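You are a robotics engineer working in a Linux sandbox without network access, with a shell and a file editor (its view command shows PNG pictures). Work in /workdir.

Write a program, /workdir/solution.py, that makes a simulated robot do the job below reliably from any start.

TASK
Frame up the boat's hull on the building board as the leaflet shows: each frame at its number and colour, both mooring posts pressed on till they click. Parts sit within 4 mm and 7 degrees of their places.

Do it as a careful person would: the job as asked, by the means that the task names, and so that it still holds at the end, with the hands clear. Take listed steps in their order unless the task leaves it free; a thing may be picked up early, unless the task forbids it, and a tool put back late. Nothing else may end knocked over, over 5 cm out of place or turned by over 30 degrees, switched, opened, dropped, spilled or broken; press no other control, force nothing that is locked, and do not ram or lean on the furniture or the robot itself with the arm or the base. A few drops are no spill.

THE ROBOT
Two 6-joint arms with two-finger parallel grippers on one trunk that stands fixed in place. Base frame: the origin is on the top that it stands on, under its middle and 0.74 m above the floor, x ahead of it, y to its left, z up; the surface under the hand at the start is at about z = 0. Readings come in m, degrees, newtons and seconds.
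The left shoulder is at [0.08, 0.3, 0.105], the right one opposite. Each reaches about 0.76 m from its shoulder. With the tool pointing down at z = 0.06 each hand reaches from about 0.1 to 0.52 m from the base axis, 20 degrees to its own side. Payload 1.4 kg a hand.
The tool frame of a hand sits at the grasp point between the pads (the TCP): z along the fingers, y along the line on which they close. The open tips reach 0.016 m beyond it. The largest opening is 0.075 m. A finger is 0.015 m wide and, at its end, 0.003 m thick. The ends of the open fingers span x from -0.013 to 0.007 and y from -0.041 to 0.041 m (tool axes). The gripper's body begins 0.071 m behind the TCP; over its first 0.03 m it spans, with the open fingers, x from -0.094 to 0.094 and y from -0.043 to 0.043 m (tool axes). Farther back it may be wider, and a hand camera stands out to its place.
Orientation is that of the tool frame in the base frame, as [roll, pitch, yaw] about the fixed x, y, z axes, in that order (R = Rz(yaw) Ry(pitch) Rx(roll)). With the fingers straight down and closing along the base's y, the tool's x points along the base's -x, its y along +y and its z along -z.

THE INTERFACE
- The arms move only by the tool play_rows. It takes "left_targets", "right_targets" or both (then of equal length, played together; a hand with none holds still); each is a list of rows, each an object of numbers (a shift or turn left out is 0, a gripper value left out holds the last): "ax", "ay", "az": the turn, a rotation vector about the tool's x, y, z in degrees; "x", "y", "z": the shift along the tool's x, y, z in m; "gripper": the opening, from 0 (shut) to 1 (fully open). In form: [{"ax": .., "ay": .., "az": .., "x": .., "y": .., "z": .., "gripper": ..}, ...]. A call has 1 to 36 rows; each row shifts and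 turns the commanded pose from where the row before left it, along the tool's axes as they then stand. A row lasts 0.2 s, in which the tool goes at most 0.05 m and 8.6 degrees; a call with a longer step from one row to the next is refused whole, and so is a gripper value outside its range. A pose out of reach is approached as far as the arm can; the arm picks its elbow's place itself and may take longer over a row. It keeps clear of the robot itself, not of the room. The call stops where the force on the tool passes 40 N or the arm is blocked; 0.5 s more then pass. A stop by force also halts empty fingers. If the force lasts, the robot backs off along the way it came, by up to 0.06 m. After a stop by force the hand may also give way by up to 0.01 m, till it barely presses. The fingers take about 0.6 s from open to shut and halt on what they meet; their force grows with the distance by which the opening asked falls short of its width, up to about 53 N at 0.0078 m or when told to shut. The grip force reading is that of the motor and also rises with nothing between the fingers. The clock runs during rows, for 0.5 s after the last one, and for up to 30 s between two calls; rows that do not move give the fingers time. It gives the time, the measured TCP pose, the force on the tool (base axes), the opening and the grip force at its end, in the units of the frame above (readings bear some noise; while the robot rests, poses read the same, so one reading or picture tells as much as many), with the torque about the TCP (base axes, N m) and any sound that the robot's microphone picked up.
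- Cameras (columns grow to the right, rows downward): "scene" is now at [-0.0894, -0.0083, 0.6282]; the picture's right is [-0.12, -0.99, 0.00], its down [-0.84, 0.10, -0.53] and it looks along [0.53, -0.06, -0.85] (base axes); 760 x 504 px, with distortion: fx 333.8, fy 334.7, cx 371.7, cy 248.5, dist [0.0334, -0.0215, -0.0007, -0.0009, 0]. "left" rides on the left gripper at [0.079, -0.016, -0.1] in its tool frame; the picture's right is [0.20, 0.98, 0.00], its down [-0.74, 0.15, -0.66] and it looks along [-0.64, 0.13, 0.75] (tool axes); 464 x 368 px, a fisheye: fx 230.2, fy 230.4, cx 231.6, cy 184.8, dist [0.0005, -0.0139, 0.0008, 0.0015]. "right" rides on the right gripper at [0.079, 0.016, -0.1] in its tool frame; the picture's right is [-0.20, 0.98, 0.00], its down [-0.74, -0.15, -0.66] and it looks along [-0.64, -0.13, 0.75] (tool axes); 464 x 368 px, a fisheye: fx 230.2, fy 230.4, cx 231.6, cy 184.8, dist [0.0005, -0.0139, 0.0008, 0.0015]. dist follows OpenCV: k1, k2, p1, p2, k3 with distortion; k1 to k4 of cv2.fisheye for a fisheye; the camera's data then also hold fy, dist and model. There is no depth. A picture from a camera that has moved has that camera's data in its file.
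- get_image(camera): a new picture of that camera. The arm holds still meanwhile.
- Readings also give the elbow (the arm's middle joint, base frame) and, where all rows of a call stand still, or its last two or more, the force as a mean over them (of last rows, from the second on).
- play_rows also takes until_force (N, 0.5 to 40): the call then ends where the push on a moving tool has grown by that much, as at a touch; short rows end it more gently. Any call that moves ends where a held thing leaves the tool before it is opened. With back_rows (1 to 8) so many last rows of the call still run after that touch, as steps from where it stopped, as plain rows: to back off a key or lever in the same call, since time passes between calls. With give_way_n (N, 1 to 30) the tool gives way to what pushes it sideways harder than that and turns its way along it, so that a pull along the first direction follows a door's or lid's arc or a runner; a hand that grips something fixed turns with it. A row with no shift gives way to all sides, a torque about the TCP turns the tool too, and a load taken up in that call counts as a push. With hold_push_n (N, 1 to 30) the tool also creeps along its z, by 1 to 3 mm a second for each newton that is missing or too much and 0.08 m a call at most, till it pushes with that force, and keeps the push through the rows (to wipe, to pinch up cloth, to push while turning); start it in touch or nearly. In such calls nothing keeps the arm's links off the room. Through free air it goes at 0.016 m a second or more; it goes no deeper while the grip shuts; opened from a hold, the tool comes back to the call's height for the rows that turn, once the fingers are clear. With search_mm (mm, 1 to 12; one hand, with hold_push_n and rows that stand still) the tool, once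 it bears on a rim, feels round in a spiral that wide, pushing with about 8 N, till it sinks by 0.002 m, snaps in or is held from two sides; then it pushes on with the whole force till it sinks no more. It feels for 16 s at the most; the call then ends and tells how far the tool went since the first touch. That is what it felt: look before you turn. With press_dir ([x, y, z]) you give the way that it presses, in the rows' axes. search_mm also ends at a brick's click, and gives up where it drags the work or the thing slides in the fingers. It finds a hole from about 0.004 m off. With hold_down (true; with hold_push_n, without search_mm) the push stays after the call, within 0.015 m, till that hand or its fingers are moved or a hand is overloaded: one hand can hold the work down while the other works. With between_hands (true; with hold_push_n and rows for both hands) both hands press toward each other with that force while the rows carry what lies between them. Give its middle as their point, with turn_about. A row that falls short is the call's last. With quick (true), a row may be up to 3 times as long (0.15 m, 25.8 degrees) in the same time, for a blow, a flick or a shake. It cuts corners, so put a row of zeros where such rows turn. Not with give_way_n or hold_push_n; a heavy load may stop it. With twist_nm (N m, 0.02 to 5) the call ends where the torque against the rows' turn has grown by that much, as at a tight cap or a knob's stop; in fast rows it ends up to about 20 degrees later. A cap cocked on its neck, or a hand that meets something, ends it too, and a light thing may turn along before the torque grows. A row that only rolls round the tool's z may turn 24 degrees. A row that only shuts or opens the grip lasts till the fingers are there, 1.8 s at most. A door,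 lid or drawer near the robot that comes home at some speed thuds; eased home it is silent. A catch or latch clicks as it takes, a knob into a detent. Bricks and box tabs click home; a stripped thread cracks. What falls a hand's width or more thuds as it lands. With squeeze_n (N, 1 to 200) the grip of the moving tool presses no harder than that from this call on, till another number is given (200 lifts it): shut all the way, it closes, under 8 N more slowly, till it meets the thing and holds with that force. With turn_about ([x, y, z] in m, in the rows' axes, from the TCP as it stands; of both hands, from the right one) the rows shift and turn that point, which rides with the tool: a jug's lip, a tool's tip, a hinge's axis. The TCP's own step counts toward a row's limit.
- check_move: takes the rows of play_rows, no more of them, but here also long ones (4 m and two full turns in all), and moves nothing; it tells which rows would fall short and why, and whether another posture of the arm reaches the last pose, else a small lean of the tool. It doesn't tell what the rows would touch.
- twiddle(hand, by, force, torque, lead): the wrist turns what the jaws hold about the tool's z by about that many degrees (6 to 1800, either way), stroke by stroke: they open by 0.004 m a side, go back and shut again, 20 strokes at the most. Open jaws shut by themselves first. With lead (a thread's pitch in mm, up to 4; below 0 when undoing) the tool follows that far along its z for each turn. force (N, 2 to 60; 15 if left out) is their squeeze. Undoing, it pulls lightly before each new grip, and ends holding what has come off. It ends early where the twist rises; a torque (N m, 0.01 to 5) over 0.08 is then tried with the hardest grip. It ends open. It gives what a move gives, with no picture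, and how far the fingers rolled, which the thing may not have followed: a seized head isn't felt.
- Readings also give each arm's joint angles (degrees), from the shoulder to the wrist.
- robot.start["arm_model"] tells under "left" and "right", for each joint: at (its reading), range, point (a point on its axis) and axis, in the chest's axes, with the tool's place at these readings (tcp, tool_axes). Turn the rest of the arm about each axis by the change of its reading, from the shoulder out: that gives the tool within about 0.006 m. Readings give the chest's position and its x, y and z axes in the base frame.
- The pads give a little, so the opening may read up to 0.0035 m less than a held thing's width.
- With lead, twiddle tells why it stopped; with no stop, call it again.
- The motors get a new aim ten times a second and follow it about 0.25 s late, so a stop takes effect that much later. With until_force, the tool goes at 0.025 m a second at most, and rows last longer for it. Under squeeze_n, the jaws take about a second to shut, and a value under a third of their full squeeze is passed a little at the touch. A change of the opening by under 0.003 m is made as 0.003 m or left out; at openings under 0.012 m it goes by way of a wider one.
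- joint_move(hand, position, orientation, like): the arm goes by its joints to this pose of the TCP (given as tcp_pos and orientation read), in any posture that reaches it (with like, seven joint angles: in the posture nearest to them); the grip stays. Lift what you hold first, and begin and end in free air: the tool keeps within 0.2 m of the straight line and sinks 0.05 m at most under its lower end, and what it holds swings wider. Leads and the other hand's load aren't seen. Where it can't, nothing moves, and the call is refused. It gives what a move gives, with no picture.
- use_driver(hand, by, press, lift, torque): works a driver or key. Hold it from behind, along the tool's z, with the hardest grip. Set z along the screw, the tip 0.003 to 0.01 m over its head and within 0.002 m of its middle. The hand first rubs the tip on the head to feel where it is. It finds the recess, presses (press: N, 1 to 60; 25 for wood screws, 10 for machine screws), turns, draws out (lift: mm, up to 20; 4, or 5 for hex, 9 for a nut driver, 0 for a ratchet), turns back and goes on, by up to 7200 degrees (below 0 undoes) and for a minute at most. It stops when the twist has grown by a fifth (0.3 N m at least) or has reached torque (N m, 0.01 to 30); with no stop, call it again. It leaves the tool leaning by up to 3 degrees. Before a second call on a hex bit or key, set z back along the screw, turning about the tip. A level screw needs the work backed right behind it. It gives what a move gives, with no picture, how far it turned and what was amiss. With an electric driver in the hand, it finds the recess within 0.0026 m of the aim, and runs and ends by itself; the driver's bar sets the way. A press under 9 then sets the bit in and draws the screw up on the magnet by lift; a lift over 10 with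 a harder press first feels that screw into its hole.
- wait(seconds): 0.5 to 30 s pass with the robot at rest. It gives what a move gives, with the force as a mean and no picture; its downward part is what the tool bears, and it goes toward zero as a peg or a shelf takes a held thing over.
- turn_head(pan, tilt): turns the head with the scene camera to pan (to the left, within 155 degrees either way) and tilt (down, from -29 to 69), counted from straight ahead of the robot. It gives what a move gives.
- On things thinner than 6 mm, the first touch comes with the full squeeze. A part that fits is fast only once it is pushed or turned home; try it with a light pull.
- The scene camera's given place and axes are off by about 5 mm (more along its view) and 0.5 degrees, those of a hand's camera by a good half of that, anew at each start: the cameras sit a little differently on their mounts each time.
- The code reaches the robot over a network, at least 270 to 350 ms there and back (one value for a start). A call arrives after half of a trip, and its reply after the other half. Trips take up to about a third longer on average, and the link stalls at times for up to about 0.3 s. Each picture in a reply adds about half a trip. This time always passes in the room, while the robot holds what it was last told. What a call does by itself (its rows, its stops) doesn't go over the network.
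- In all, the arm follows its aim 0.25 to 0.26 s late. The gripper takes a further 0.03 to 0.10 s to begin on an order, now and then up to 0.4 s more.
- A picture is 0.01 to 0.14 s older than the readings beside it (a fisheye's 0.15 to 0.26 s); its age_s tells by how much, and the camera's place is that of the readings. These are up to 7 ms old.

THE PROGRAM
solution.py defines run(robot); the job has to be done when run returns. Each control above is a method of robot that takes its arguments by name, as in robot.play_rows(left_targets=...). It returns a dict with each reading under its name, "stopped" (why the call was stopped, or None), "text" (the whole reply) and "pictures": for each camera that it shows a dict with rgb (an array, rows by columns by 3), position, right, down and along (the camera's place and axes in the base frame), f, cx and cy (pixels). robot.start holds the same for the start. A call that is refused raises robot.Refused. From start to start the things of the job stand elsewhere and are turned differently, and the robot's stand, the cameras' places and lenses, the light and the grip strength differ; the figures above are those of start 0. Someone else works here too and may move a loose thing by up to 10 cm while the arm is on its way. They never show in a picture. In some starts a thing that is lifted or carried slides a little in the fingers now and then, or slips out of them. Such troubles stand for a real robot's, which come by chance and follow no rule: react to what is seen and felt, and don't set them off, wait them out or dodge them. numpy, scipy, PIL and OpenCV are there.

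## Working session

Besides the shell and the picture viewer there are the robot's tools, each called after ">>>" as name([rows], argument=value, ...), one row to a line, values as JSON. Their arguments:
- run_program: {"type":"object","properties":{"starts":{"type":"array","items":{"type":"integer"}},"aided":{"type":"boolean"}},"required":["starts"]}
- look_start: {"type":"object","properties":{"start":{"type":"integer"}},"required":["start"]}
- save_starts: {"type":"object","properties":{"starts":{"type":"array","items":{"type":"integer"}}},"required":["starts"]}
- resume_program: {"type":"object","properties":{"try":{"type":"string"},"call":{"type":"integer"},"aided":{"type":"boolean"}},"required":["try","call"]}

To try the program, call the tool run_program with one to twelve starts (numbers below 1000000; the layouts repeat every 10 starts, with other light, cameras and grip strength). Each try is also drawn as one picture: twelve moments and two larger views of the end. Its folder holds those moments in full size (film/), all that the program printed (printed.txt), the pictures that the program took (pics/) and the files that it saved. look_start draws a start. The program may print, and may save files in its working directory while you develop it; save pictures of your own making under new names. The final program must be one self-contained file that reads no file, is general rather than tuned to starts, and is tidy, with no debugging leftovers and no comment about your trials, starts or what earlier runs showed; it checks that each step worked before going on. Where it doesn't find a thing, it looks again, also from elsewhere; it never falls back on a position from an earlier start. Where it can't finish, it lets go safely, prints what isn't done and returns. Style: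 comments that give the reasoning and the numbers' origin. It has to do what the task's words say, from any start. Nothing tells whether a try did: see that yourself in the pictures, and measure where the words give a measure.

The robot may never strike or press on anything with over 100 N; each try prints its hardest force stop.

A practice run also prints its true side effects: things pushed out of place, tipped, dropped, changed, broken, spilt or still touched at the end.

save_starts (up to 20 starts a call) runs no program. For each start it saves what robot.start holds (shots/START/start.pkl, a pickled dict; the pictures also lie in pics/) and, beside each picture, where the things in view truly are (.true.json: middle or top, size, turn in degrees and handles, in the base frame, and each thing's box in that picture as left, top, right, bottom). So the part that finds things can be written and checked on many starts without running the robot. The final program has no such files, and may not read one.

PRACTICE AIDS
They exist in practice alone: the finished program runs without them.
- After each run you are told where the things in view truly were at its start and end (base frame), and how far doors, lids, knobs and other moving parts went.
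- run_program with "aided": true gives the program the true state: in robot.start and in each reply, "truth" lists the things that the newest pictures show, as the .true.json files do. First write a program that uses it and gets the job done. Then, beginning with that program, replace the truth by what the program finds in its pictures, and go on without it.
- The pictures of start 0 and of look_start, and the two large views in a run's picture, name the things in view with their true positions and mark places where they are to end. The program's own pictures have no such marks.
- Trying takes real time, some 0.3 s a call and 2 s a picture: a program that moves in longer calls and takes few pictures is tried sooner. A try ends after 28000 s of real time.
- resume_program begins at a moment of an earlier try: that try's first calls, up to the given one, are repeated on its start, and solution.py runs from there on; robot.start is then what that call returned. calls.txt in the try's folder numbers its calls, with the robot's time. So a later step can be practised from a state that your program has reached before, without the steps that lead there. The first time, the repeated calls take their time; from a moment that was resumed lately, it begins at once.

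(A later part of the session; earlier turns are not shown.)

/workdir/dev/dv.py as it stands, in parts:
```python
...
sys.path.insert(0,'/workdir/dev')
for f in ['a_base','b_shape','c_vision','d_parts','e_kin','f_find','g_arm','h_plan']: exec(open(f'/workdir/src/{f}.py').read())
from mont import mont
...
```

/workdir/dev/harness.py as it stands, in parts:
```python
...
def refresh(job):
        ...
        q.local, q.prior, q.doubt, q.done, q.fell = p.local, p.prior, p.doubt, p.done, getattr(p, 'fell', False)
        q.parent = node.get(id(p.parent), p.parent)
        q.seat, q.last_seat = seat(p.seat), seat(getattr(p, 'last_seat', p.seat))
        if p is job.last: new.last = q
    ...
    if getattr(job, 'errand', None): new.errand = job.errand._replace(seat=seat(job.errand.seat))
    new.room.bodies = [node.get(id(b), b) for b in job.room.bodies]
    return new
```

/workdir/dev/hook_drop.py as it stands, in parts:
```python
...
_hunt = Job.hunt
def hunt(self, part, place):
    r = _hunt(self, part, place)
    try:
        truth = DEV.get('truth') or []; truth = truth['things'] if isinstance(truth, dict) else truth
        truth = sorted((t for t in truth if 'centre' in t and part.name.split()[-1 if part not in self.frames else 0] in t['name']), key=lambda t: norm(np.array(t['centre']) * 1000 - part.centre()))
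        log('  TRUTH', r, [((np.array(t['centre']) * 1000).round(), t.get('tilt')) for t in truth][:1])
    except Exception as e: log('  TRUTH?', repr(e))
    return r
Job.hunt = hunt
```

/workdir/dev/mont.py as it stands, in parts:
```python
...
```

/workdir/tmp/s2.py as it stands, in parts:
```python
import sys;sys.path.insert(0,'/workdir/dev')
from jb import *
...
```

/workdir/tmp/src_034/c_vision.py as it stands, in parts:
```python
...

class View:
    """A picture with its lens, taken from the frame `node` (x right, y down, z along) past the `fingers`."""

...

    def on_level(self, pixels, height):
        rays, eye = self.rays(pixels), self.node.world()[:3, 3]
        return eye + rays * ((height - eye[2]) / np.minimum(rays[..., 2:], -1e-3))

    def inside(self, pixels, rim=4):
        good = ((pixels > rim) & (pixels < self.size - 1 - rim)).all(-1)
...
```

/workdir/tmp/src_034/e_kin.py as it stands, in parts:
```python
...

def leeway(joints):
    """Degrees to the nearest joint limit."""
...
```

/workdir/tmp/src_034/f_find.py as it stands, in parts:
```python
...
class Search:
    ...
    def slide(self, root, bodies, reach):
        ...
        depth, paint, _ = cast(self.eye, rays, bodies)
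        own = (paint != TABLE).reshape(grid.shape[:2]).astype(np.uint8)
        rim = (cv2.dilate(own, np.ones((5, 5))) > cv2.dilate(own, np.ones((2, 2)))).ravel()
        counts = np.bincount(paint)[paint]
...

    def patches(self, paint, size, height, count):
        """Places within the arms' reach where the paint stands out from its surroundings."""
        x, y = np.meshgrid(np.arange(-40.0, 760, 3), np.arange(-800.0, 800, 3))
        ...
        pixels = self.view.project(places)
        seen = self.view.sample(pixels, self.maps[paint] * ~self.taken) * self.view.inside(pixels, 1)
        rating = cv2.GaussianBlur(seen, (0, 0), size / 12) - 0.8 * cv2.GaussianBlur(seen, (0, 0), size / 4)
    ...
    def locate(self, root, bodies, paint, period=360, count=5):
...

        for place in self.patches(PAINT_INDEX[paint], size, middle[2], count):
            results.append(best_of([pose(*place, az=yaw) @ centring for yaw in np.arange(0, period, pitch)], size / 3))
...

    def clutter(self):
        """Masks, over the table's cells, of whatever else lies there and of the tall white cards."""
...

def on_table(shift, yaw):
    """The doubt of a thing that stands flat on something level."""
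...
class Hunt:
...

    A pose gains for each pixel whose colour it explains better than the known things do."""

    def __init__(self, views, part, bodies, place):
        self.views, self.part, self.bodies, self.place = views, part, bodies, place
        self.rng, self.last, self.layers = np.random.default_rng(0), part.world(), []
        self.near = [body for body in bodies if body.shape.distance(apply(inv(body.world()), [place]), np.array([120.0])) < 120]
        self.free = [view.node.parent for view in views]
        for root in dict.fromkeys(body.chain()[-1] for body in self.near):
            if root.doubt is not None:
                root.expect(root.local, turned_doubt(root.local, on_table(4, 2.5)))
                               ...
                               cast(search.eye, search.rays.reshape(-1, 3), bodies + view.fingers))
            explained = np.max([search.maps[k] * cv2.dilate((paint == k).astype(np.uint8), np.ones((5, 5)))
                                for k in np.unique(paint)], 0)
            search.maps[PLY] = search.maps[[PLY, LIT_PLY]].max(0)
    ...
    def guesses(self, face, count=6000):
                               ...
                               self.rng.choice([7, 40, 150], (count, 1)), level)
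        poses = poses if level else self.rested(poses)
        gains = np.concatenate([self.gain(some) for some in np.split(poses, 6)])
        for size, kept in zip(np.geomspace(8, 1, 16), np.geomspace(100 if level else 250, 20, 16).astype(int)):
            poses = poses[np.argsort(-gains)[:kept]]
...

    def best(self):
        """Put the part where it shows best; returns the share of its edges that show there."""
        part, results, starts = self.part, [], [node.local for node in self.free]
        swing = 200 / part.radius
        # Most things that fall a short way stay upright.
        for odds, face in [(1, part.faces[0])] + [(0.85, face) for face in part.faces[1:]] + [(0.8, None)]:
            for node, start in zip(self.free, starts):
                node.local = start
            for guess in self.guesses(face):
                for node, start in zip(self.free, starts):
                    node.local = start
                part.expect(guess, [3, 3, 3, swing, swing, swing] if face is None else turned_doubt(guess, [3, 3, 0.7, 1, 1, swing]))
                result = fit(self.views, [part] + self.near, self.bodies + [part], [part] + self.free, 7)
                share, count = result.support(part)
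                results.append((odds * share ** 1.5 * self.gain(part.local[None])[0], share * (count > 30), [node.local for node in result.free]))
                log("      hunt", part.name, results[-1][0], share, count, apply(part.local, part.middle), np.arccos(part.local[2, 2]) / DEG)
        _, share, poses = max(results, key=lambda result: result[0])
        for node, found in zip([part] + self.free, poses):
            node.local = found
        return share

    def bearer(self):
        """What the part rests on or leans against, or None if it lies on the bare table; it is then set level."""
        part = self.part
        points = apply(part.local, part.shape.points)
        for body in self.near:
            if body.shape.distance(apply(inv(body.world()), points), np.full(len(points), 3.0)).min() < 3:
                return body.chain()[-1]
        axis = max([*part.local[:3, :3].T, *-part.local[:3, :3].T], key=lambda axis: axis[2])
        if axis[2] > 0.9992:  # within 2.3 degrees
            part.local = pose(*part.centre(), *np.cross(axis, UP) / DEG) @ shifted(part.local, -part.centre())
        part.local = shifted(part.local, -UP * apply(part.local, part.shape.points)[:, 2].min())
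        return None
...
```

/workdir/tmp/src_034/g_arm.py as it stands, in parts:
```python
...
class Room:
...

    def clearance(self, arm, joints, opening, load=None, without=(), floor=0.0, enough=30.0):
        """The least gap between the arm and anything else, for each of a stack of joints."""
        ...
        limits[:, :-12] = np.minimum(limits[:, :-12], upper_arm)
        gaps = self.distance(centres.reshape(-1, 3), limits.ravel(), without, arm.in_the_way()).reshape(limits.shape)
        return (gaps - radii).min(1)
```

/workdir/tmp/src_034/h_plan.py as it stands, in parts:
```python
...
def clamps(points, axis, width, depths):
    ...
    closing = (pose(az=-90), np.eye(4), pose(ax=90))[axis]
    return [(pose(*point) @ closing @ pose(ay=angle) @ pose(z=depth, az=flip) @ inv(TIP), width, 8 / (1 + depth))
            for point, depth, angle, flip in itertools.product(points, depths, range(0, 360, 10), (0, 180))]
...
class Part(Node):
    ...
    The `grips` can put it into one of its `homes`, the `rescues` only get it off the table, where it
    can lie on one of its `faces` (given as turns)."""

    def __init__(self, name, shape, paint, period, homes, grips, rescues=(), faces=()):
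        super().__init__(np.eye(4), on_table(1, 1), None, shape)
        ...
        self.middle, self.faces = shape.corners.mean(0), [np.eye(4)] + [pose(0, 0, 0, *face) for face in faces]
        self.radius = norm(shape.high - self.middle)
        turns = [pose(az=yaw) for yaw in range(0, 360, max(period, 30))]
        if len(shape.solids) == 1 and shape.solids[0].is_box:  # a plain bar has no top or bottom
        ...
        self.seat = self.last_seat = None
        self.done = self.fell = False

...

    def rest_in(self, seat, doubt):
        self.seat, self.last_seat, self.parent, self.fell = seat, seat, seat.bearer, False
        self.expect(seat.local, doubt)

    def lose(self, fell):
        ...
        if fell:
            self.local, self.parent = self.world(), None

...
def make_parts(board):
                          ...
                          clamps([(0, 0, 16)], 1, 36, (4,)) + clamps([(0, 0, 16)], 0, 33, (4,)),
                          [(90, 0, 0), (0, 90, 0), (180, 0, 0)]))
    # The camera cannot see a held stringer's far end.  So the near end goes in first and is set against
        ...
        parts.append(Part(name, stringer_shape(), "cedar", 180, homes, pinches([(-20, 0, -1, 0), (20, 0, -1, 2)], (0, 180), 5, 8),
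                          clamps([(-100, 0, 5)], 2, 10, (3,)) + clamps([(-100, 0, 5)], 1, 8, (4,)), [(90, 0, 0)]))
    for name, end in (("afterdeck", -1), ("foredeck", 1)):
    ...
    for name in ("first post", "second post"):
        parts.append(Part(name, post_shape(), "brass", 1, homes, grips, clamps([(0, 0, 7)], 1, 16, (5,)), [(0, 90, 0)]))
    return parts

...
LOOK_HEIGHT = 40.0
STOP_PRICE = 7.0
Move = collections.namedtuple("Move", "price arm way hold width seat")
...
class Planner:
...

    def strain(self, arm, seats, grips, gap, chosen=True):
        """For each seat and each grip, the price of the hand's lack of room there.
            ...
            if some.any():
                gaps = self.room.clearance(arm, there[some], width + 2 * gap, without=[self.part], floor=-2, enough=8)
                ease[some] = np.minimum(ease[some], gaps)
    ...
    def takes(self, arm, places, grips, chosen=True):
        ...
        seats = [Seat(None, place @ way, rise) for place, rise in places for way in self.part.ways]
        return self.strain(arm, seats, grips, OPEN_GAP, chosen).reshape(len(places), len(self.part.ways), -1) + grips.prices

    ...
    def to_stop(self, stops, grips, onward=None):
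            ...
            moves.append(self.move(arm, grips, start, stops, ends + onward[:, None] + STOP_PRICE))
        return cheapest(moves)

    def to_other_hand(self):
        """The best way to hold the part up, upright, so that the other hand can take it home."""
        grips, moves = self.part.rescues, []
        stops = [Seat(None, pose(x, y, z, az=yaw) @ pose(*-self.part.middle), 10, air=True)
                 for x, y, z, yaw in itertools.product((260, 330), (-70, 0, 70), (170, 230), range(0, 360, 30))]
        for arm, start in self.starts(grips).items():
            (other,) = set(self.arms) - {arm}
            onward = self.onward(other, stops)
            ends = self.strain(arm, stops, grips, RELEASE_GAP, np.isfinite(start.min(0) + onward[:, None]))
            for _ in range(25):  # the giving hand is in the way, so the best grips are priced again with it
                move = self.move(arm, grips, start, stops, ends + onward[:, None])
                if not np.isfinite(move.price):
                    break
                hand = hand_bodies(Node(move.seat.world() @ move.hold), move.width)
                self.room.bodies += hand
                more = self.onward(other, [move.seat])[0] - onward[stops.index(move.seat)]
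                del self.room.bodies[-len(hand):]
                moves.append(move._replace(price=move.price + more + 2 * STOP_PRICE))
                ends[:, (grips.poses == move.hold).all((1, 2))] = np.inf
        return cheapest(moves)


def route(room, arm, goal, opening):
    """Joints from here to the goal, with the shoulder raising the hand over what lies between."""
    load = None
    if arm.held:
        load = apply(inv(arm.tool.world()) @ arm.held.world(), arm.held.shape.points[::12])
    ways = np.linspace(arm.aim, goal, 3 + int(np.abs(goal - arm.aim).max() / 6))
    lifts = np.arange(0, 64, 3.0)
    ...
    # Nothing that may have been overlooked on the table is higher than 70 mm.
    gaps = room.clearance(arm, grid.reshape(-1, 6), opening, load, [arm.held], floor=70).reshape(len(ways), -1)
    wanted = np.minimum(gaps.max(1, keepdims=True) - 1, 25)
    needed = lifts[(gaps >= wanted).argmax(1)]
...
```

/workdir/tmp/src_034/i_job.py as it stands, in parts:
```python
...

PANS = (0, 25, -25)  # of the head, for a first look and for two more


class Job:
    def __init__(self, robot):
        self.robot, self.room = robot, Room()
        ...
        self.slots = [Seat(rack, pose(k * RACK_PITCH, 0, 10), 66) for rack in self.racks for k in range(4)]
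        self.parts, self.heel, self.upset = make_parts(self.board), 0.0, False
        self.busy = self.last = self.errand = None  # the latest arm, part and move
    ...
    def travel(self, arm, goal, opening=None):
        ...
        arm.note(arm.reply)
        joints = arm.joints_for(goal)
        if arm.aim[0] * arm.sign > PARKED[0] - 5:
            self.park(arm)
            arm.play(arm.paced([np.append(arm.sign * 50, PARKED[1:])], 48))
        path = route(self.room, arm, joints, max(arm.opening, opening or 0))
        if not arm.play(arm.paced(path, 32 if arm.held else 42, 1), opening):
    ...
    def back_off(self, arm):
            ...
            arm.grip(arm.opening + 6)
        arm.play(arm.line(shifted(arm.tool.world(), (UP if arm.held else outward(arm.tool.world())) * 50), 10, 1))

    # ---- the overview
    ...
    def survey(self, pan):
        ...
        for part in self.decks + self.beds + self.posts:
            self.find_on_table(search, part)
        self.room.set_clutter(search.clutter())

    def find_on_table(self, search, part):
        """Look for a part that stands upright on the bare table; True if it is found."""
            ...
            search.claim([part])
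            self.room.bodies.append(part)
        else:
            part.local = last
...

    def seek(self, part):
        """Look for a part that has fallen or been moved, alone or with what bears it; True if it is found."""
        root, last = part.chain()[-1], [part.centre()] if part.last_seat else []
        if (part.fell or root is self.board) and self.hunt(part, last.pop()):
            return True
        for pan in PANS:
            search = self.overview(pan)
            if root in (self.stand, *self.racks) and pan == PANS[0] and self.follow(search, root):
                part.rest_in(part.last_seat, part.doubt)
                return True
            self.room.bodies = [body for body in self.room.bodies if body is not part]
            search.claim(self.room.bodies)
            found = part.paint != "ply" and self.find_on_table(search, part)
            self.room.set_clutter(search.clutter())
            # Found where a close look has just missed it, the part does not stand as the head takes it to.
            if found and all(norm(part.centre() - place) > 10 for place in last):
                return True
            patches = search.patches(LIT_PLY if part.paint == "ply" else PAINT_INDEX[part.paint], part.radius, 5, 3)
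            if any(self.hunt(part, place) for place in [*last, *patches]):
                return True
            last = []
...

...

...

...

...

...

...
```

```bash
cd /workdir && python3 - <<'E'
import re
def sub(f, a, b, n=1):
    s=open(f).read(); assert s.count(a)==n, (f, a, s.count(a)); open(f,'w').write(s.replace(a,b))
V,F,G,H,I=('src/%s.py'%n for n in('c_vision','f_find','g_arm','h_plan','i_job'))
sub(V,'''    def on_level(self, pixels, height):
        rays, eye = self.rays(pixels), self.node.world()[:3, 3]
        return eye + rays * ((height - eye[2]) / np.minimum(rays[..., 2:], -1e-3))

''','')
sub(V,'''class View:
''','''def saved(nodes):
    return [(node, node.local, node.prior, node.doubt) for node in nodes]


def restore(state):
    for node, *values in state:
        node.local, node.prior, node.doubt = values


class View:
''')
# ---- sight
s=open(I).read()
a=s.index('    def sight(self'); b=s.index('    def watch(self')
s=s[:a]+'''    def sight(self, arm, part, least=FIRST_SIGHT):
        """Measure a part that is not in this hand; at `least` that share of its edges has to show."""
        root, first = part.chain()[-1], least == FIRST_SIGHT
        family, level = self.room.family(root), np.abs(root.local[2, :3]).max() > 0.9999 and not part.seat.air
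        if root is not self.board:
            # The head's measure is the worse, the farther a thing stands from the board.
            shift = 5 + norm(part.centre() - self.board.local[:3, 3]) / 100 if first else 1
            yaw = 1 if not first else 6 if root is part else 2.5
            root.expect(root.local, turned_doubt(root.local, on_table(shift, yaw)) if level else [4 if first else 1] * 6)
        free = [arm.tool, part] + (self.loose(part) if root is self.board else part.chain()[1:])
        view, trials = self.look(arm), []
        start, twins = saved(free), part.twins() if first and (part.tumbled or part in self.beds and part is root) else []
        for sag in (0, 1):  # a stretched arm may hang a centimetre lower than its joints tell
            for local in [None, *twins]:
                restore(start)
                arm.tool.doubt = arm.tool.doubt + sag * np.diag(np.square([7, 7, 7, 1.5, 1.5, 1.5]))
                if local is not None:
                    part.expect(local)
                result = fit([view], family, self.room.bodies, free, tries=8 if first else 3)
                trials.append((merit(result.sets, free) / max(len(result.which), 1), result, saved(free)))
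                log("      sight", part.name, trials[-1][0], result.support(part), result.support(*family), step_of(inv(root.prior) @ root.local), step_of(inv(part.prior) @ part.local))
            _, result, state = max(trials, key=lambda trial: trial[0])
            (share, count), (whole, _) = result.support(part), result.support(*family)
            if not first or min(share, whole) > 0.75:
                break
        shown = min(share, whole) >= least and count >= 12
        restore(state if shown else start)
        if not shown:
            part.lose(fell=False)
            raise Mishap(f"the {part.name} is not where it was seen")
        arm.learn(result)

'''+s[b:]
open(I,'w').write(s)
sub(I,'''PANS = (0, 25, -25)  # of the head, for a first look and for two more
''','''PANS = (0, 25, -25)  # of the head, for a first look and for two more
# Shares of a part's edges that have to show.  A model that has caught on the wrong edges gets up to 0.6;
# a part that has been seen before needs less, and one that sits in the shade of the boat least.
FIRST_SIGHT, NEXT_SIGHT, LAST_SIGHT = 0.63, 0.55, 0.42
''')
sub(I,'''        self.sight(arm, part, True)
''','''        self.sight(arm, part)
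''')
sub(I,'''            self.sight(arm, part, False)
            off =''','''            self.sight(arm, part, NEXT_SIGHT)
            off =''')
sub(I,'self.sight(arm, post, False)','self.sight(arm, post, LAST_SIGHT)')
sub(I,'self.sight(arm, part, not seat.gates)','self.sight(arm, part, LAST_SIGHT if seat.gates else FIRST_SIGHT)')
sub(I,'self.sight(arm, part, False)','self.sight(arm, part, LAST_SIGHT)')
# ---- twins
sub(H,'''    can lie on one of its `faces` (given as turns)."""

    def __init__(self, name, shape, paint, period, homes, grips, rescues=(), faces=()):''','''    can lie on one of its `faces`.  From afar it looks the same after its `lookalikes` too (both are turns)."""

    def __init__(self, name, shape, paint, period, homes, grips, rescues=(), faces=(), lookalikes=()):''')
sub(H,'''        self.radius = norm(shape.high - self.middle)
''','''        self.radius, self.lookalikes = norm(shape.high - self.middle), lookalikes
''')
sub(H,'self.done = self.fell = False','self.done = self.fell = self.tumbled = False')
sub(H,'''    def rest_in(self, seat, doubt):''','''    def twins(self):
        """The poses that it may have been mistaken for, with its lowest corner as low."""
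        turned = [self.world() @ pose(*self.middle, *angles) @ pose(*-self.middle) for angles in self.lookalikes]
        floors = [apply(one, self.shape.corners)[:, 2].min() for one in [self.world(), *turned]]
        return [self.local @ inv(self.world()) @ pose(z=floors[0] - floor) @ one for one, floor in zip(turned, floors[1:])]

    def rest_in(self, seat, doubt):''')
sub(H,"[(90, 0, 0), (0, 90, 0), (180, 0, 0)]))","[(90, 0, 0), (0, 90, 0), (180, 0, 0)], [(0, 0, 90)]))")
sub(H,"clamps([(-100, 0, 5)], 1, 8, (4,)), [(90, 0, 0)]))","clamps([(-100, 0, 5)], 1, 8, (4,)), [(90, 0, 0)], [(90, 0, 0)]))")
sub(H,'''        parts.append(Part(name, post_shape(), "brass", 1, homes, grips, clamps([(0, 0, 7)], 1, 16, (5,)), [(0, 90, 0)]))''',
'''        parts.append(Part(name, post_shape(), "brass", 1, homes, grips, clamps([(0, 0, 7)], 1, 16, (5,)),
                          [(0, 90, 0), (180, 0, 0)], [(180, 0, 0)]))''')
sub(H,'width, 8 / (1 + depth))','width, 16 / (0.5 + depth))')
# ---- the other hand is only in the way of a take and of a route
sub(G,'''    def clearance(self, arm, joints, opening, load=None, without=(), floor=0.0, enough=30.0):''','''    def clearance(self, arm, joints, opening, load=None, without=(), also=(), floor=0.0, enough=30.0):''')
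sub(G,'without, arm.in_the_way()).reshape','without, also).reshape')
sub(H,'def strain(self, arm, seats, grips, gap, chosen=True):','def strain(self, arm, seats, grips, gap, chosen=True, also=()):')
sub(H,'width + 2 * gap, without=[self.part], floor=-2, enough=8)','width + 2 * gap, None, [self.part], also, -2, 8)')
sub(H,'''        return self.strain(arm, seats, grips, OPEN_GAP, chosen).reshape(len(places), len(self.part.ways), -1) + grips.prices''',
'''        prices = self.strain(arm, seats, grips, OPEN_GAP, chosen, arm.in_the_way())
        return prices.reshape(len(places), len(self.part.ways), -1) + grips.prices''')
sub(H,'''    gaps = room.clearance(arm, grid.reshape(-1, 6), opening, load, [arm.held], floor=70).reshape(len(ways), -1)
''','''    gaps = room.clearance(arm, grid.reshape(-1, 6), opening, load, [arm.held], arm.in_the_way(), 70).reshape(len(ways), -1)
    gaps[:, 1:][links(grid[:, 1:] * [0, 1, 1, 1, 1, 1])[3][..., 0, 3] < 90] = -np.inf  # over the foot, the wrist would flip
''')
sub(I,'''        joints = arm.joints_for(goal)
        if arm.aim[0]''','''        joints = arm.joints_for(goal)
        if leeway(joints) < -6:
            raise Mishap(f"the {arm.side} arm does not reach")
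        joints = within_limits(joints)
        if arm.aim[0]''')
sub(I,'''        arm.play(arm.line(shifted(arm.tool.world(), (UP if arm.held else outward(arm.tool.world())) * 50), 10, 1))
''','''        goal = shifted(arm.tool.world(), (UP if arm.held else outward(arm.tool.world())) * 50)
        arm.play(arm.paced(within_limits(arm.line(goal, 10)), 10, 1))
''')
sub('src/e_kin.py','''def leeway(joints):''','''def within_limits(joints):
    return np.clip(joints, JOINT_LOW + 1, JOINT_HIGH - 1)


def leeway(joints):''')
sub(I,"good = (leeway(joints) > 4) & (self","good = (leeway(joints) > 4) & (joints[:, 2] > 24) & (self")
E
grep -n "stopped on its way" -B3 runs/035_start66/log.txt | head -12 | cut -c1-200; W=150 ./lg.sh 035_start64 6 '^862 ' | head -24
```

```text
650-1434 #659 L308   over [-0.0 0.1 2.3]
651-1438 #661 L308 closed 8.70 off [1.1 1.6 -0.4 -0.1 0.4 -0.0]
652-1442 #663 L308   TEXT ["left hand out of reach, approached as far as the arm can: row 9 (row 9: the arm can't take that pose from this posture; short by 0.009 m and 3.0 degrees)"]
653:1442 #663 L308 MISHAP the left arm was stopped on its way (None)
--
1129-2134 #1084 L682 CHECKPOINT call 1084 cpu 271.59
1130-2134 #1084 L682 PLAN second stringer right home 30 [-19.3 -0.0 7.7] 7.61
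1131-2154 #1088 L682   TEXT ["right hand out of reach, approached as far as the arm can: row 19 (row 19: the arm would meet the robot's body; short by 0.003 m and 1.0 degrees)"]
1132:2154 #1088 L682 MISHAP the right arm was stopped on its way (None)
L169 hunt servo bed 7.1980395 0.35 164 [481.1 649.0 15.7] 0.35
L170 hunt servo bed 2.5843875 0.39 164 [474.9 649.5 15.4] 0.38
L171 hunt servo bed 11.756642 0.39 164 [474.2 646.0 17.9] 89.99
L172 hunt servo bed 12.435961 0.45 176 [469.0 640.8 18.3] 89.07
L173 hunt servo bed 16.898832 0.45 171 [471.0 641.1 16.7] 90.18
L174 hunt servo bed 9.578099 0.38 164 [470.5 646.0 16.4] 90.72
L175 hunt servo bed 0.4290694 0.43 171 [474.0 644.3 15.5] 179.71
L176 hunt servo bed -1.3424689 0.36 180 [473.1 646.3 15.5] 179.79
L177 hunt servo bed 88.413864 0.59 34 [374.5 504.1 -15.0] 53.14
L178 hunt servo bed 37.66729 0.37 49 [371.9 564.0 -20.4] 76.95
862 #424 L178 HUNT servo bed 4 0.59 [374.5 504.1 -15.0] 53.14
L178 TRUTH True [(array([ 356., -451., 16.]), 0)]
862 #424 L178 PLAN servo bed left stop 40 [0 2.4 16.6] 32.33
L179 sight servo bed 0.09 (0.34,70) (0.34,70) [-1.1 5.7 5.2 -3.0 3.3 -4.6] [-1.1 5.7 5.2 -3.0 3.3 -4.6]
L180 sight servo bed 0.09 (0.23,79) (0.23,79) [-2.6 1.1 -0.4 -2.7 -0.2 3.3] [-2.6 1.1 -0.4 -2.7 -0.2 3.3]
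884 #426 L180 MISHAP the servo bed is not where it was seen
902 #433 L180 found servo bed 0.73 [365.8 -445.4 158.2]
902 #433 L180 PLAN servo bed right stop 5 [1.2 0 20.6] 14.30
L181 sight servo bed 0.07 (0.00,4) (0.00,4) [0.00 -0.07 -0.00 -0.00 0.00 -0.07] [0.00 -0.07 -0.00 -0.00 0.00 -0.07]
L182 sight servo bed 0.00 (0.00,0) (0.00,0) [0.00 0.00 0.00 0.00 0.00 0.00] [0.00 0.00 0.00 0.00 0.00 0.00]
914 #438 L182 MISHAP the servo bed is not where it was seen
925 #444 L182 found servo bed 0.77 [367.6 -445.5 66.4]
L184 hunt servo bed -0.07755573 0.01 98 [225.9 -451.4 15.7] 0.15
L185 hunt servo bed -1.0486598 0.06 107 [236.6 -442.3 15.5] 0.07
```

```bash
cd /workdir && cat > dev/ed.py <<'E'
def sub(f, a, b, n=1):
    s=open(f).read(); assert s.count(a)==n, (f, a, s.count(a)); open(f,'w').write(s.replace(a,b))
def between(f, a, b, new):
    s=open(f).read(); i=s.index(a); j=s.index(b,i); open(f,'w').write(s[:i]+new+s[j:])
A,B,V,D,K,F,G,H,I=('/workdir/src/%s.py'%n for n in('a_base','b_shape','c_vision','d_parts','e_kin','f_find','g_arm','h_plan','i_job'))
E
python3 - <<'E'
import sys;sys.path.insert(0,'/workdir/dev');from ed import *
between(I,'    def sight(self','                result = fit([view], family','''    def sight(self, arm, part, least=FIRST_SIGHT):
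        """Measure a part that is not in this hand; at `least` that share of its edges has to show."""
        root, first = part.chain()[-1], least == FIRST_SIGHT
        family, level = self.room.family(root), np.abs(root.local[2, :3]).max() > 0.9999 and not part.seat.air
        # The head's measure is the worse, the farther a thing stands from the board.
        shift = 5 + norm(part.centre() - self.board.local[:3, 3]) / 100 if first else 1
        yaw = 1 if not first else 6 if root is part else 2.5
        free = [arm.tool, part] + (self.loose(part) if root is self.board else part.chain()[1:])
        view, trials = self.look(arm), []
        start, twins = saved(free), part.twins() if first and (part.tumbled or part in self.beds and part is root) else []
        for sag in (0, 1):  # a stretched arm may hang a centimetre lower than its joints tell
            for twin in [None, *twins]:
                restore(start)
                arm.tool.doubt = arm.tool.doubt + sag * np.diag(np.square([7, 7, 7, 1.5, 1.5, 1.5]))
                if twin is not None:
                    part.expect(twin)
                if root is not self.board:
                    root.expect(root.local, turned_doubt(root.local, on_table(shift, yaw)) if level else [4 if first else 1] * 6)
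''')
# ---- seek and hunt
between(I,'    def seek(self','    def follow(self','''    def seek(self, part):
        """Look for a part that has fallen or been moved, alone or with what bears it; True if it is found."""
        root, hunted = part.chain()[-1], []
        known = [part.centre(), apply(part.last_seat.world(), part.middle)] if part.last_seat else []

        def hunt(place):
            hunted.append(place[:2])
            return all(norm(place[:2] - other) > 45 for other in hunted[:-1]) and self.hunt(part, place)

        if (part.fell or root is self.board) and hunt(known[0]):
            return True
        for pan in PANS:
            search = self.overview(pan)
            if root in (self.stand, *self.racks) and pan == PANS[0] and self.follow(search, root):
                part.rest_in(part.last_seat, part.doubt)
                return True
            self.room.bodies = [body for body in self.room.bodies if body is not part]
            search.claim(self.room.bodies)
            # Found where a close look has just missed it, the part does not stand as the head takes it to.
            if part.paint != "ply" and not part.fell and self.find_on_table(search, part):
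                if not known or norm(part.centre() - known[0]) > 10:
                    self.room.set_clutter(search.clutter())
                    return True
            news = search.news(LIT_PLY if part.paint == "ply" else PAINT_INDEX[part.paint], self.old_clutter)
            likeliest, *others = search.patches(news, part.radius, 5, 3)
            if any(map(hunt, [*known[:1], likeliest, *known[1:], *others])):
                return True
        return False

''')
between(I,'    def hunt(self','        bearer = hunt.bearer()','''    def hunt(self, part, place):
        """Look closely round a place for a part that may lie any way; True if it is found."""
        self.room.bodies = [body for body in self.room.bodies if body is not part]
        part.lose(fell=True)
        last, seats = part.local, [seat for seat in (part.last_seat, *self.vacant(part, part.homes)) if seat]
        for enough in (0.75, 0.66):  # a doubtful find is looked at once more, from nearer by
            place = place * (1 - UP) + 30 * UP
            views = self.views_of(place)
            hunt = views and Hunt(views, part, self.room.bodies, place, seats)
            share, place = hunt.best() if hunt else 0, part.centre()
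            log("HUNT", part.name, len(views), share, part.centre(), np.arccos(part.local[2, 2].clip(-1, 1)) / DEG)
            if not 0.45 < share < enough:
                break
        if share < enough:
            part.local = last
            return False
''')
sub(I,'''        self.room.bodies.append(part)
        for home in part.homes:''','''        part.tumbled = True
        self.room.bodies.append(part)
        for home in part.homes:''')
sub(I,'''            self.find_on_table(search, part)
        self.room.set_clutter(search.clutter())
''','''            self.find_on_table(search, part)
        self.room.set_clutter(search.clutter())
        self.old_clutter = CELLS[search.on_cells(search.strange())]
''')
sub(I,'''        self.parts, self.heel, self.upset = make_parts(self.board), 0.0, False''','''        self.parts, self.old_clutter, self.heel, self.upset = make_parts(self.board), None, 0.0, False''')
sub(H,'''        self.seat, self.last_seat, self.parent, self.fell = seat, seat, seat.bearer, False
''','''        self.seat, self.last_seat, self.parent = seat, seat, seat.bearer
        self.fell = self.tumbled = False
''')
sub(F,'''    def patches(self, paint, size, height, count):
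        """Places within the arms' reach where the paint stands out from its surroundings."""''','''    def patches(self, likeness, size, height, count):
        """Places within the arms' reach where a likeness stands out from its surroundings."""''')
sub(F,'self.maps[paint] * ~self.taken) * self','likeness * ~self.taken) * self')
sub(F,'self.patches(PAINT_INDEX[paint], size','self.patches(self.maps[PAINT_INDEX[paint]], size')
between(F,'    def clutter(self','def on_table','''    def strange(self):
        """The pixels that show neither the table nor anything known."""
        greenish = np.linalg.norm(hue_of(self.logs) - hue_of(PAINT_LOG[TABLE]), axis=-1) < 0.17
        return ~greenish * (1 - grown(self.taken, 7))

    def on_cells(self, mask):
        return self.view.sample(self.view.project(CELLS), mask.astype(np.float32)) > 0.5

    def news(self, paint, old):
        """The likeness of a fallen part: its paint, or less surely anything strange, away from the `old` places."""
        x, y = np.rint(self.view.project(old)).astype(int).clip(0, self.view.size - 1).T
        before = np.zeros_like(self.taken)
        before[y, x] = True
        return np.maximum(self.maps[paint], np.float32(0.6) * self.strange()) * (1 - grown(before, 9))

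    def clutter(self):
        """Masks, over the table's cells, of whatever else lies there and of the tall white cards."""
        low = cv2.morphologyEx(self.strange(), cv2.MORPH_OPEN, np.ones((3, 3)))
        white = cv2.blur(self.maps[PAINT_INDEX["white"]] * (1 - grown(self.taken, 7)), (25, 25)) > 0.45
        tall = cv2.morphologyEx(low, cv2.MORPH_OPEN, np.ones((15, 15))) * grown(white * low, 21)
        robot = (CELLS[..., 0] < 110) | (np.hypot(CELLS[..., 0] - 60, np.abs(CELLS[..., 1]) - 320) < 110)
        return self.on_cells(low) & ~robot, self.on_cells(tall) & (CELLS[..., 0] > 300)  # nearer white is the robot's own


def grown(mask, size):
    return cv2.dilate(mask.astype(np.uint8), np.ones((size, size)))


''')
sub(F,'''            explained = np.max([search.maps[k] * cv2.dilate((paint == k).astype(np.uint8), np.ones((5, 5)))
                                for k in np.unique(paint)], 0)''','''            explained = np.max([search.maps[k] * grown(paint == k, 5) for k in np.unique(paint)], 0)''')
sub(F,'''            own = (paint != TABLE).reshape(grid.shape[:2]).astype(np.uint8)
            rim = (cv2.dilate(own, np.ones((5, 5))) > cv2.dilate(own, np.ones((2, 2)))).ravel()'''.replace('            ','        '),'''        own = (paint != TABLE).reshape(grid.shape[:2])
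        rim = (grown(own, 5) > grown(own, 2)).ravel()''')
between(F,'    A pose gains for each','        self.near =','''    A pose gains for each pixel whose colour it explains better than the known things do.
    The part may well have dropped into or onto one of the `seats`."""

    rng = np.random.default_rng(0)

    def __init__(self, views, part, bodies, place, seats):
        self.views, self.part, self.bodies, self.place = views, part, bodies, place
        self.seats, self.last, self.layers = seats, part.world(), []
''')
sub(F,'''        poses = poses if level else self.rested(poses)
        gains = np.concatenate([self.gain(some) for some in np.split(poses, 6)])
''','''        if not level:
            seated, sizes = np.repeat([seat.world() for seat in self.seats], 300, 0), np.linspace(0, 12, 300)[:, None]
            sizes = np.tile(sizes, (len(self.seats), 1))
            poses = np.vstack([self.rested(poses), self.scattered(seated, sizes, sizes * 70 / part.radius, False)])
        gains = np.concatenate([self.gain(some) for some in np.array_split(poses, 8)])
''')
between(F,'    def best(self):\n        """Put the part','        axis = max(','''    def best(self):
        """Put the part where it shows best; returns the share of its edges that show there."""
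        part, results, start = self.part, [], saved(self.free)
        swing = 200 / part.radius
        # Most things that fall a short way stay upright.
        for odds, face in [(1, part.faces[0])] + [(0.85, face) for face in part.faces[1:]] + [(0.8, None)]:
            restore(start)
            for guess in self.guesses(face):
                restore(start)
                part.expect(guess, [3, 3, 3, swing, swing, swing] if face is None else turned_doubt(guess, [3, 3, 0.7, 1, 1, swing]))
                result = fit(self.views, [part] + self.near, self.bodies + [part], [part] + self.free, 7)
                share, count = result.support(part)
                # A thing at rest neither hangs in the air nor sinks into another.
                gap = min([apply(part.local, part.shape.points)[:, 2].min(), *map(self.gap_to, self.near)])
                rating = odds * share ** 1.5 * self.gain(part.local[None])[0] / (1 + (gap / 5) ** 4)
                results.append((rating, share * (count > 30), saved(result.free)))
                log("      hunt", part.name, results[-1][0], share, count, apply(part.local, part.middle), np.arccos(part.local[2, 2].clip(-1, 1)) / DEG, gap)
        _, share, state = max(results, key=lambda result: result[0])
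        restore(state)
        return share

    def gap_to(self, body):
        points = apply(inv(body.world()) @ self.part.local, self.part.shape.points)
        return body.shape.distance(points, np.full(len(points), 30.0)).min()

    def bearer(self):
        """What the part rests on or leans against, or None if it lies on the bare table; it is then set level."""
        part = self.part
        for body in self.near:
            if self.gap_to(body) < 3:
                return body.chain()[-1]
''')
# ---- take: the stringer's width
sub(I,'''        # The pads centre the part''','''        if part in self.stringers and part.tumbled and (arm.opening > 7.9) != (move.width > 9):
            # It is 8 mm wide and 10 mm high, which read as 7 and 8.8.
            part.rest_in(Seat(part.seat.bearer, part.twins()[0], part.seat.rise), [1] * 6)
            raise Mishap(f"the {part.name} lies on its other side")
        # The pads centre the part''')
# ---- plan, set_down, drag
between(I,'        moves = [move, anyhow.home()','    def advance(self','''        return cheapest([move, anyhow.home(), usual.to_stop(stops, part.rescues), usual.to_other_hand(),
                         anyhow.to_stop(lying, part.rescues), anyhow.to_stop(lying, part.rescues, np.full(len(lying), 30)),
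                         part.tumbled and usual.by_dragging()])

    def set_down(self, arm):
        """Put the held part on the table, on whichever face the hand can best manage, or else just as it hangs."""
        part, hold = arm.held, inv(arm.held.world()) @ arm.tool.world()
        for faces in (part.faces, [pose(0, 0, 0, *turn_of(pointing(0, 15) @ inv(hold)))]):
            stops = [stop for face in faces for stop in self.table_stops(part, face)]
            prices = Planner(self.room, self.arms, part, stops, Grips([(hold, arm.opening, 0)])).ends[arm][:, 0]
            if np.isfinite(prices.min()):
                break
        self.put(arm, part, stops[prices.argmin()])

''')
sub(I,'''        self.errand = move
        if self.take''','''        self.errand = move
        if not move.width:
            self.drag(self.last, move)
        elif self.take''')
sub(I,'''    def let_go(self''','''    def drag(self, part, move):
        """Draw a part out into the open under the ends of the shut fingers."""
        arm, tool, middle = move.arm, part.world() @ move.hold, part.centre()
        way = move.seat.local[:3, 3] - part.world()[:3, 3]

        def over(height):
            return shifted(tool, part.centre() - middle + height * UP)

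        self.travel(arm, over(LOOK_HEIGHT), 0)
        self.sight(arm, part)
        arm.glide(over(10))
        self.sight(arm, part, NEXT_SIGHT)
        # The arm gives by about 1.4 mm for a newton, so this presses with some 6 N.
        legs = [(over(-9), 4), (shifted(over(-9), way), 5), (shifted(over(LOOK_HEIGHT), way), 10)]
        part.lose(fell=True)
        part.local = shifted(part.local, way)
        if not all(arm.play(arm.line(goal, pace, 1), **{"until_force": 25}) for goal, pace in legs):
            raise Mishap(f"the {part.name} cannot be drawn out")

    def let_go(self'''.replace(', **{"until_force": 25}',''))
sub(H,'''        return cheapest(moves)


def route''','''        return cheapest(moves)

    def by_dragging(self):
        """The best way to draw the part into the open, with the shut fingers' ends on its upper side."""
        part, here = self.part, self.part.world()
        points, areas, _ = skin(part.shape)
        points = apply(here, points[unit(areas) @ here[2, :3] > 0.6])
        prices = np.linalg.norm(points - part.centre(), axis=1) / 10 + points[:, 2] / 5  # central and low
        rows = [(inv(here) @ pose(*points[k]) @ pointing(heading, pitch) @ inv(TIP), 0, prices[k] - prices.min() + pitch / 15)
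                for k in np.argsort(prices)[:60:6] for heading, pitch in itertools.product(range(0, 360, 30), (0, 15, 30))]
        rows = [row for row in rows if part.gaps(row[0] @ pose(z=-4), -2 * OPEN_GAP).min() > 0]
        outline, moves = apply(here, part.shape.points[::6]), []

        def gap(points):
            return self.room.distance(points, np.full(len(points), 40.0), [part]).min()

        def price(way):
            rubbing = min(0, *(gap(outline + way * share) + 1 for share in np.linspace(0.1, 1, 10)))
            far = norm((part.centre() + way)[:2] - [300, 0]) - norm(part.centre()[:2] - [300, 0])
            return (40 - gap((outline + way) * (1 - UP))) / 4 - 20 * rubbing + (far + norm(way)) / 30

        ways = [apply(pose(az=heading), [length, 0, 0]) for heading in range(0, 360, 20) for length in (40, 70, 100)]
        for way, arm in itertools.product(sorted(ways, key=price)[:6] if rows else [], self.arms):
            grips, seats = Grips(rows), [Seat(None, shifted(here, way * share), 20) for share in (0, 0.5, 1)]
            prices = self.strain(arm, seats, grips, 0).max(0) + grips.prices + price(way) + DRAG_PRICE
            moves.append(Move(prices.min(), arm, None, grips.poses[prices.argmin()], 0, seats[-1]))
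        return cheapest(moves)


def route''')
sub(H,'STOP_PRICE = 7.0','STOP_PRICE, DRAG_PRICE = 7.0, 36.0')
sub(I,'lambda _: self.advance(parts), 12,','lambda _: self.advance(parts), 16,')
sub('/workdir/dev/harness.py',"        q.parent = node.get(id(p.parent), p.parent)\n","        q.parent = node.get(id(p.parent), p.parent); q.tumbled = getattr(p, 'tumbled', False)\n")
sub('/workdir/dev/harness.py',"    new.room.bodies = [node","    new.old_clutter = getattr(job, 'old_clutter', CELLS[job.room.gaps[0] < 0])\n    new.room.bodies = [node")
E
./mk.sh; grep -n "self.fell\|part.fell" src/*.py; ./ev2.sh 035_start60 800 1100; ./ev2.sh 035_start66 800 1100;  ./ev2.sh 035_start66 3700 4000
```

```text
src/h_plan.py:104:        self.done = self.fell = self.tumbled = False
src/h_plan.py:124:        self.fell = self.tumbled = False
src/h_plan.py:129:        self.seat, self.fell = None, fell
src/i_job.py:127:        if (part.fell or root is self.board) and hunt(known[0]):
src/i_job.py:137:            if part.paint != "ply" and not part.fell and self.find_on_table(search, part):
846L174 ok
846L174 frame 7 right stop 90 $28
864L177 ! fingers met something on way to frame 7
869L177 frame 4 right home 20 $1 ok
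936L193 HUNT frame 7 3 0.97 [224 -305 13] 111 T 230 -306 13 112
1094L238 ABANDON ['frame 7']
1094L238 saddle right home 15 $3
3791L1154 ! afterdeck does not go in
3791L1154 ABANDON ['frame 7', 'second stringer', 'afterdeck'] ok
3828L1165 ! afterdeck does not sit right
3844L1165 foredeck right home 30 $0
3857L1166 ! foredeck is not where it was seen
3894L1170 HUNT foredeck 4 0.85 [347 -176 18] 15 T 350 -174 18 17Traceback (most recent call last):
  File "<string>", line 13, in <module>
    elif r.startswith('DROP'): out[-1]+=' DROP'+r.split()[-1]
                               ~~~^^^^
IndexError: list index out of range
```

```bash
cd /workdir && python3 - <<'E'
import sys;sys.path.insert(0,'/workdir/dev');from ed import *
sub(H,'''        self.seat, self.last_seat, self.parent = seat, seat, seat.bearer
        self.fell = self.tumbled = False
''','''        self.seat, self.last_seat, self.parent, self.fell = seat, seat, seat.bearer, False
''')
sub(H,'''            self.local, self.parent = self.world(), None''','''            self.local, self.parent, self.tumbled = self.world(), None, True''')
sub(I,'''        part.tumbled = True
        self.room.bodies.append(part)''','''        self.room.bodies.append(part)''')
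sub(I,'root, hunted = part.chain()[-1], []','root, fell, hunted = part.chain()[-1], part.fell, []')
sub(I,'if (part.fell or root is self.board)','if (fell or root is self.board)')
sub(I,'and not part.fell and self.find','and not fell and self.find')
sub(I,'''*others])):
                return True
        return False''','''*others])):
                return True
        part.fell = False  # so that the head's own finds count next time
        return False''')
sub(I,'''            part.rest_in(Seat(part.seat.bearer, part.twins()[0], part.seat.rise), [1] * 6)
''','''            part.rest_in(Seat(part.seat.bearer, part.twins()[0], part.seat.rise), [1] * 6)
            part.tumbled = False
''')
sub(I,'''        part.parent, arm.held = arm.palm, part
''','''        part.parent, part.tumbled, arm.held = arm.palm, False, part
''')
E
./mk.sh; cat > dev/d1.py <<'E'
from jb import *
for run,t in (('035_start60',1000),('035_start66',937),('035_start66',3895),('035_start61',857),('035_start66',678),('035_start60',194)):
    job=job_at(run,t)
    for part in job.parts:
        if part.seat and not part.done and not part.seat.gates and (part.seat.rise in (20,50,66)) and part.seat not in job.slots and (part in job.frames or part is job.last):
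            part.tumbled=True; job.last=part; t0=time.process_time()
            m=job.plan(part); t1=time.process_time()
            print(run,t,part.name,part.centre().round(),round(np.arccos(part.world()[2,2])/DEG),show(job,m),'%.0fs'%(t1-t0))
            m=Planner(job.room,job.arms,part,part.homes,part.grips).by_dragging()
            print('    drag',show(job,m),m and (m.seat.local[:3,3]-part.world()[:3,3]).round(),'%.0fs'%(time.process_time()-t1))
E
cd dev; python3 d1.py
```

```text
035_start60 1000 frame 7 [ 347. -111.    2.] 91 None 5s
    drag None None 3s
035_start60 1000 frame 8 [341. 119.   2.] 90 right home p60 w64 tip[-0. -0. 55.] $26 q[-11.  39.  77.  82.  58. -72.] 8s
    drag left stop p90 w0 tip[ 2. -3. 31.] $38 q[-51.  23.  87.  69.  -2. -66.] [-35. -61.   0.] 4s
035_start66 937 frame 7 [ 224. -306.   13.] 112 right stop p112 w0 tip[-2. -2. 32.] $47 q[  7.  -5. 118.  66.   2.  55.] 5s
    drag right stop p112 w0 tip[-2. -2. 32.] $47 q[  7.  -5. 118.  66.   2.  55.] [40.  0.  0.] 2s
035_start66 3895 frame 7 [ 228. -308.   14.] 112 right stop p112 w0 tip[-2. -2. 32.] $47 q[  6.  -4. 117.  66.   2.  56.] 5s
    drag right stop p112 w0 tip[-2. -2. 32.] $47 q[  6.  -4. 117.  66.   2.  56.] [40.  0.  0.] 2s
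035_start66 678 frame 7 [ 225. -307.   11.] 91 right stop p91 w0 tip[-2. -2. 34.] $65 q[ -6.  12. 100.  67.   2. -21.] 6s
    drag right stop p91 w0 tip[-2. -2. 34.] $65 q[ -6.  12. 100.  67.   2. -21.] [100.   0.   0.] 3s
035_start60 194 frame 8 [286.  -1.   2.] 90 right home p60 w64 tip[-1.  0. 54.] $22 q[-10.  38.  78.  81.  59. -73.] 10s
    drag right stop p90 w0 tip[-2. -2. 31.] $39 q[ 50.  39.  63.  78.   0. -53.] [ 7. 39.  0.] 4s
```

```bash
cd /workdir/dev && cat hv.py | head -20; cat > d2.py <<'E'
from jb import *
job=job_at('035_start60',1000)
part=job.frames[6];here=part.world();print(step_of(inv(job.board.world())@here), part.seat.bearer)
points, areas, _ = skin(part.shape)
points = apply(here, points[unit(areas) @ here[2, :3] > 0.6]);print(len(points))
prices = np.linalg.norm(points - part.centre(), axis=1) / 10 + points[:, 2] / 5
for k in np.argsort(prices)[::12]:
    best=[]
    for arm in job.arms:
        tools=np.array([pose(*points[k]) @ pointing(h, p) @ inv(TIP) for h in range(0,360,30) for p in (0,15,30,45)])
        j=arm.joints_for(tools);c=job.room.clearance(arm,j,0,None,[part],(),-2,8);e=np.minimum(c,leeway(j)-2)
        best.append((int(e.argmax()//4*30),int(e.argmax()%4*15),round(e.max(),1)))
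    print(apply(inv(job.board.world()),points[k]),best, job.room.distance(points[k][None],np.array([50.]),job.room.bodies))
E
python3 d2.py; python3 hv.py 035_start60 880 960
```

```text
# hv.py RUN t0 t1 [scale]: the hand/scene pictures taken between two times
import sys,glob,pickle,cv2,numpy as np
from mont import mont
d=glob.glob('/workdir/runs/*'+sys.argv[1])[-1];a,b=map(float,sys.argv[2:4]);ims=[];t=0
with open(d+'/tape.pkl','rb') as f:
    while t<=b:
        try:n,kw,r=pickle.load(f)
        except EOFError:break
        t=r.get('time') or t
        if n=='get_image' and a<=t<=b:
            im=np.asarray(r['pictures'][kw['camera']]['rgb'])[...,::-1];im=(255*(im/255)**0.8).astype(np.uint8)
            ims.append(cv2.resize(im,(464,368)) if im.shape[1]>464 else im)
mont(ims[:8],4,'/workdir/tmp/a.png',float(sys.argv[4]) if len(sys.argv)>4 else 0.8)
[ 68.7 -65.3   2.7  78.5  63.4 -77.5] <solution.Node object at 0x7f1087243380>
106
[ 58.8 -97.1   4.4] [(180, 0, np.float64(-3.4)), (90, 0, np.float64(-3.4))] [2.]
[  51.6 -101.7    4.3] [(0, 45, np.float64(-3.4)), (0, 45, np.float64(-3.4))] [2.]
[  50.3 -107.6    4.3] [(0, 45, np.float64(-3.4)), (0, 45, np.float64(-3.4))] [2.]
[ 40.8 -93.3   4.3] [(180, 0, np.float64(-3.4)), (120, 0, np.float64(-3.4))] [2.]
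[ 75.8 -76.1   4.7] [(180, 0, np.float64(-3.4)), (30, 15, np.float64(-3.4))] [2.]
[ 34.8 -92.    4.3] [(210, 0, np.float64(-3.4)), (120, 0, np.float64(-3.4))] [2.]
[ 45.8 -69.8   4.6] [(210, 0, np.float64(-3.4)), (120, 15, np.float64(-3.4))] [2.]
[  94.9 -104.7    4.6] [(180, 0, np.float64(-3.4)), (0, 15, np.float64(-3.4))] [2.]
[ 21.5 -95.3   4.2] [(300, 45, np.float64(-1.6)), (0, 45, np.float64(-3.4))] [2.]
```

```bash
cd /workdir/dev && sed -i 's/^    job=job_at(run,t)$/    job=job_at(run,t); job.room.gaps=job_at(run,80).room.gaps/' d1.py && sed -i "s/,('035_start66',3895),('035_start61',857),('035_start66',678),('035_start60',194)//" d1.py && python3 d1.py; python3 hv.py 035_start66 900 940
```

```text
035_start60 1000 frame 7 [ 347. -111.    2.] 91 right stop p91 w0 tip[-2. -3. 34.] $37 q[57. 22. 89. 69.  0. 91.] 7s
    drag right stop p91 w0 tip[-2. -3. 34.] $37 q[57. 22. 89. 69.  0. 91.] [-50.  87.   0.] 4s
035_start60 1000 frame 8 [341. 119.   2.] 90 right home p60 w64 tip[-0. -0. 55.] $26 q[-11.  39.  77.  82.  58. -72.] 9s
    drag left stop p90 w0 tip[ 2. -2. 29.] $38 q[-37.  18.  94.  67.  -2. 100.] [-35. -61.   0.] 4s
035_start66 937 frame 7 [ 224. -306.   13.] 112 right stop p112 w0 tip[-2. -2. 32.] $47 q[  7.  -5. 118.  66.   2.  55.] 6s
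    drag right stop p112 w0 tip[-2. -2. 32.] $47 q[  7.  -5. 118.  66.   2.  55.] [40.  0.  0.] 2s
```

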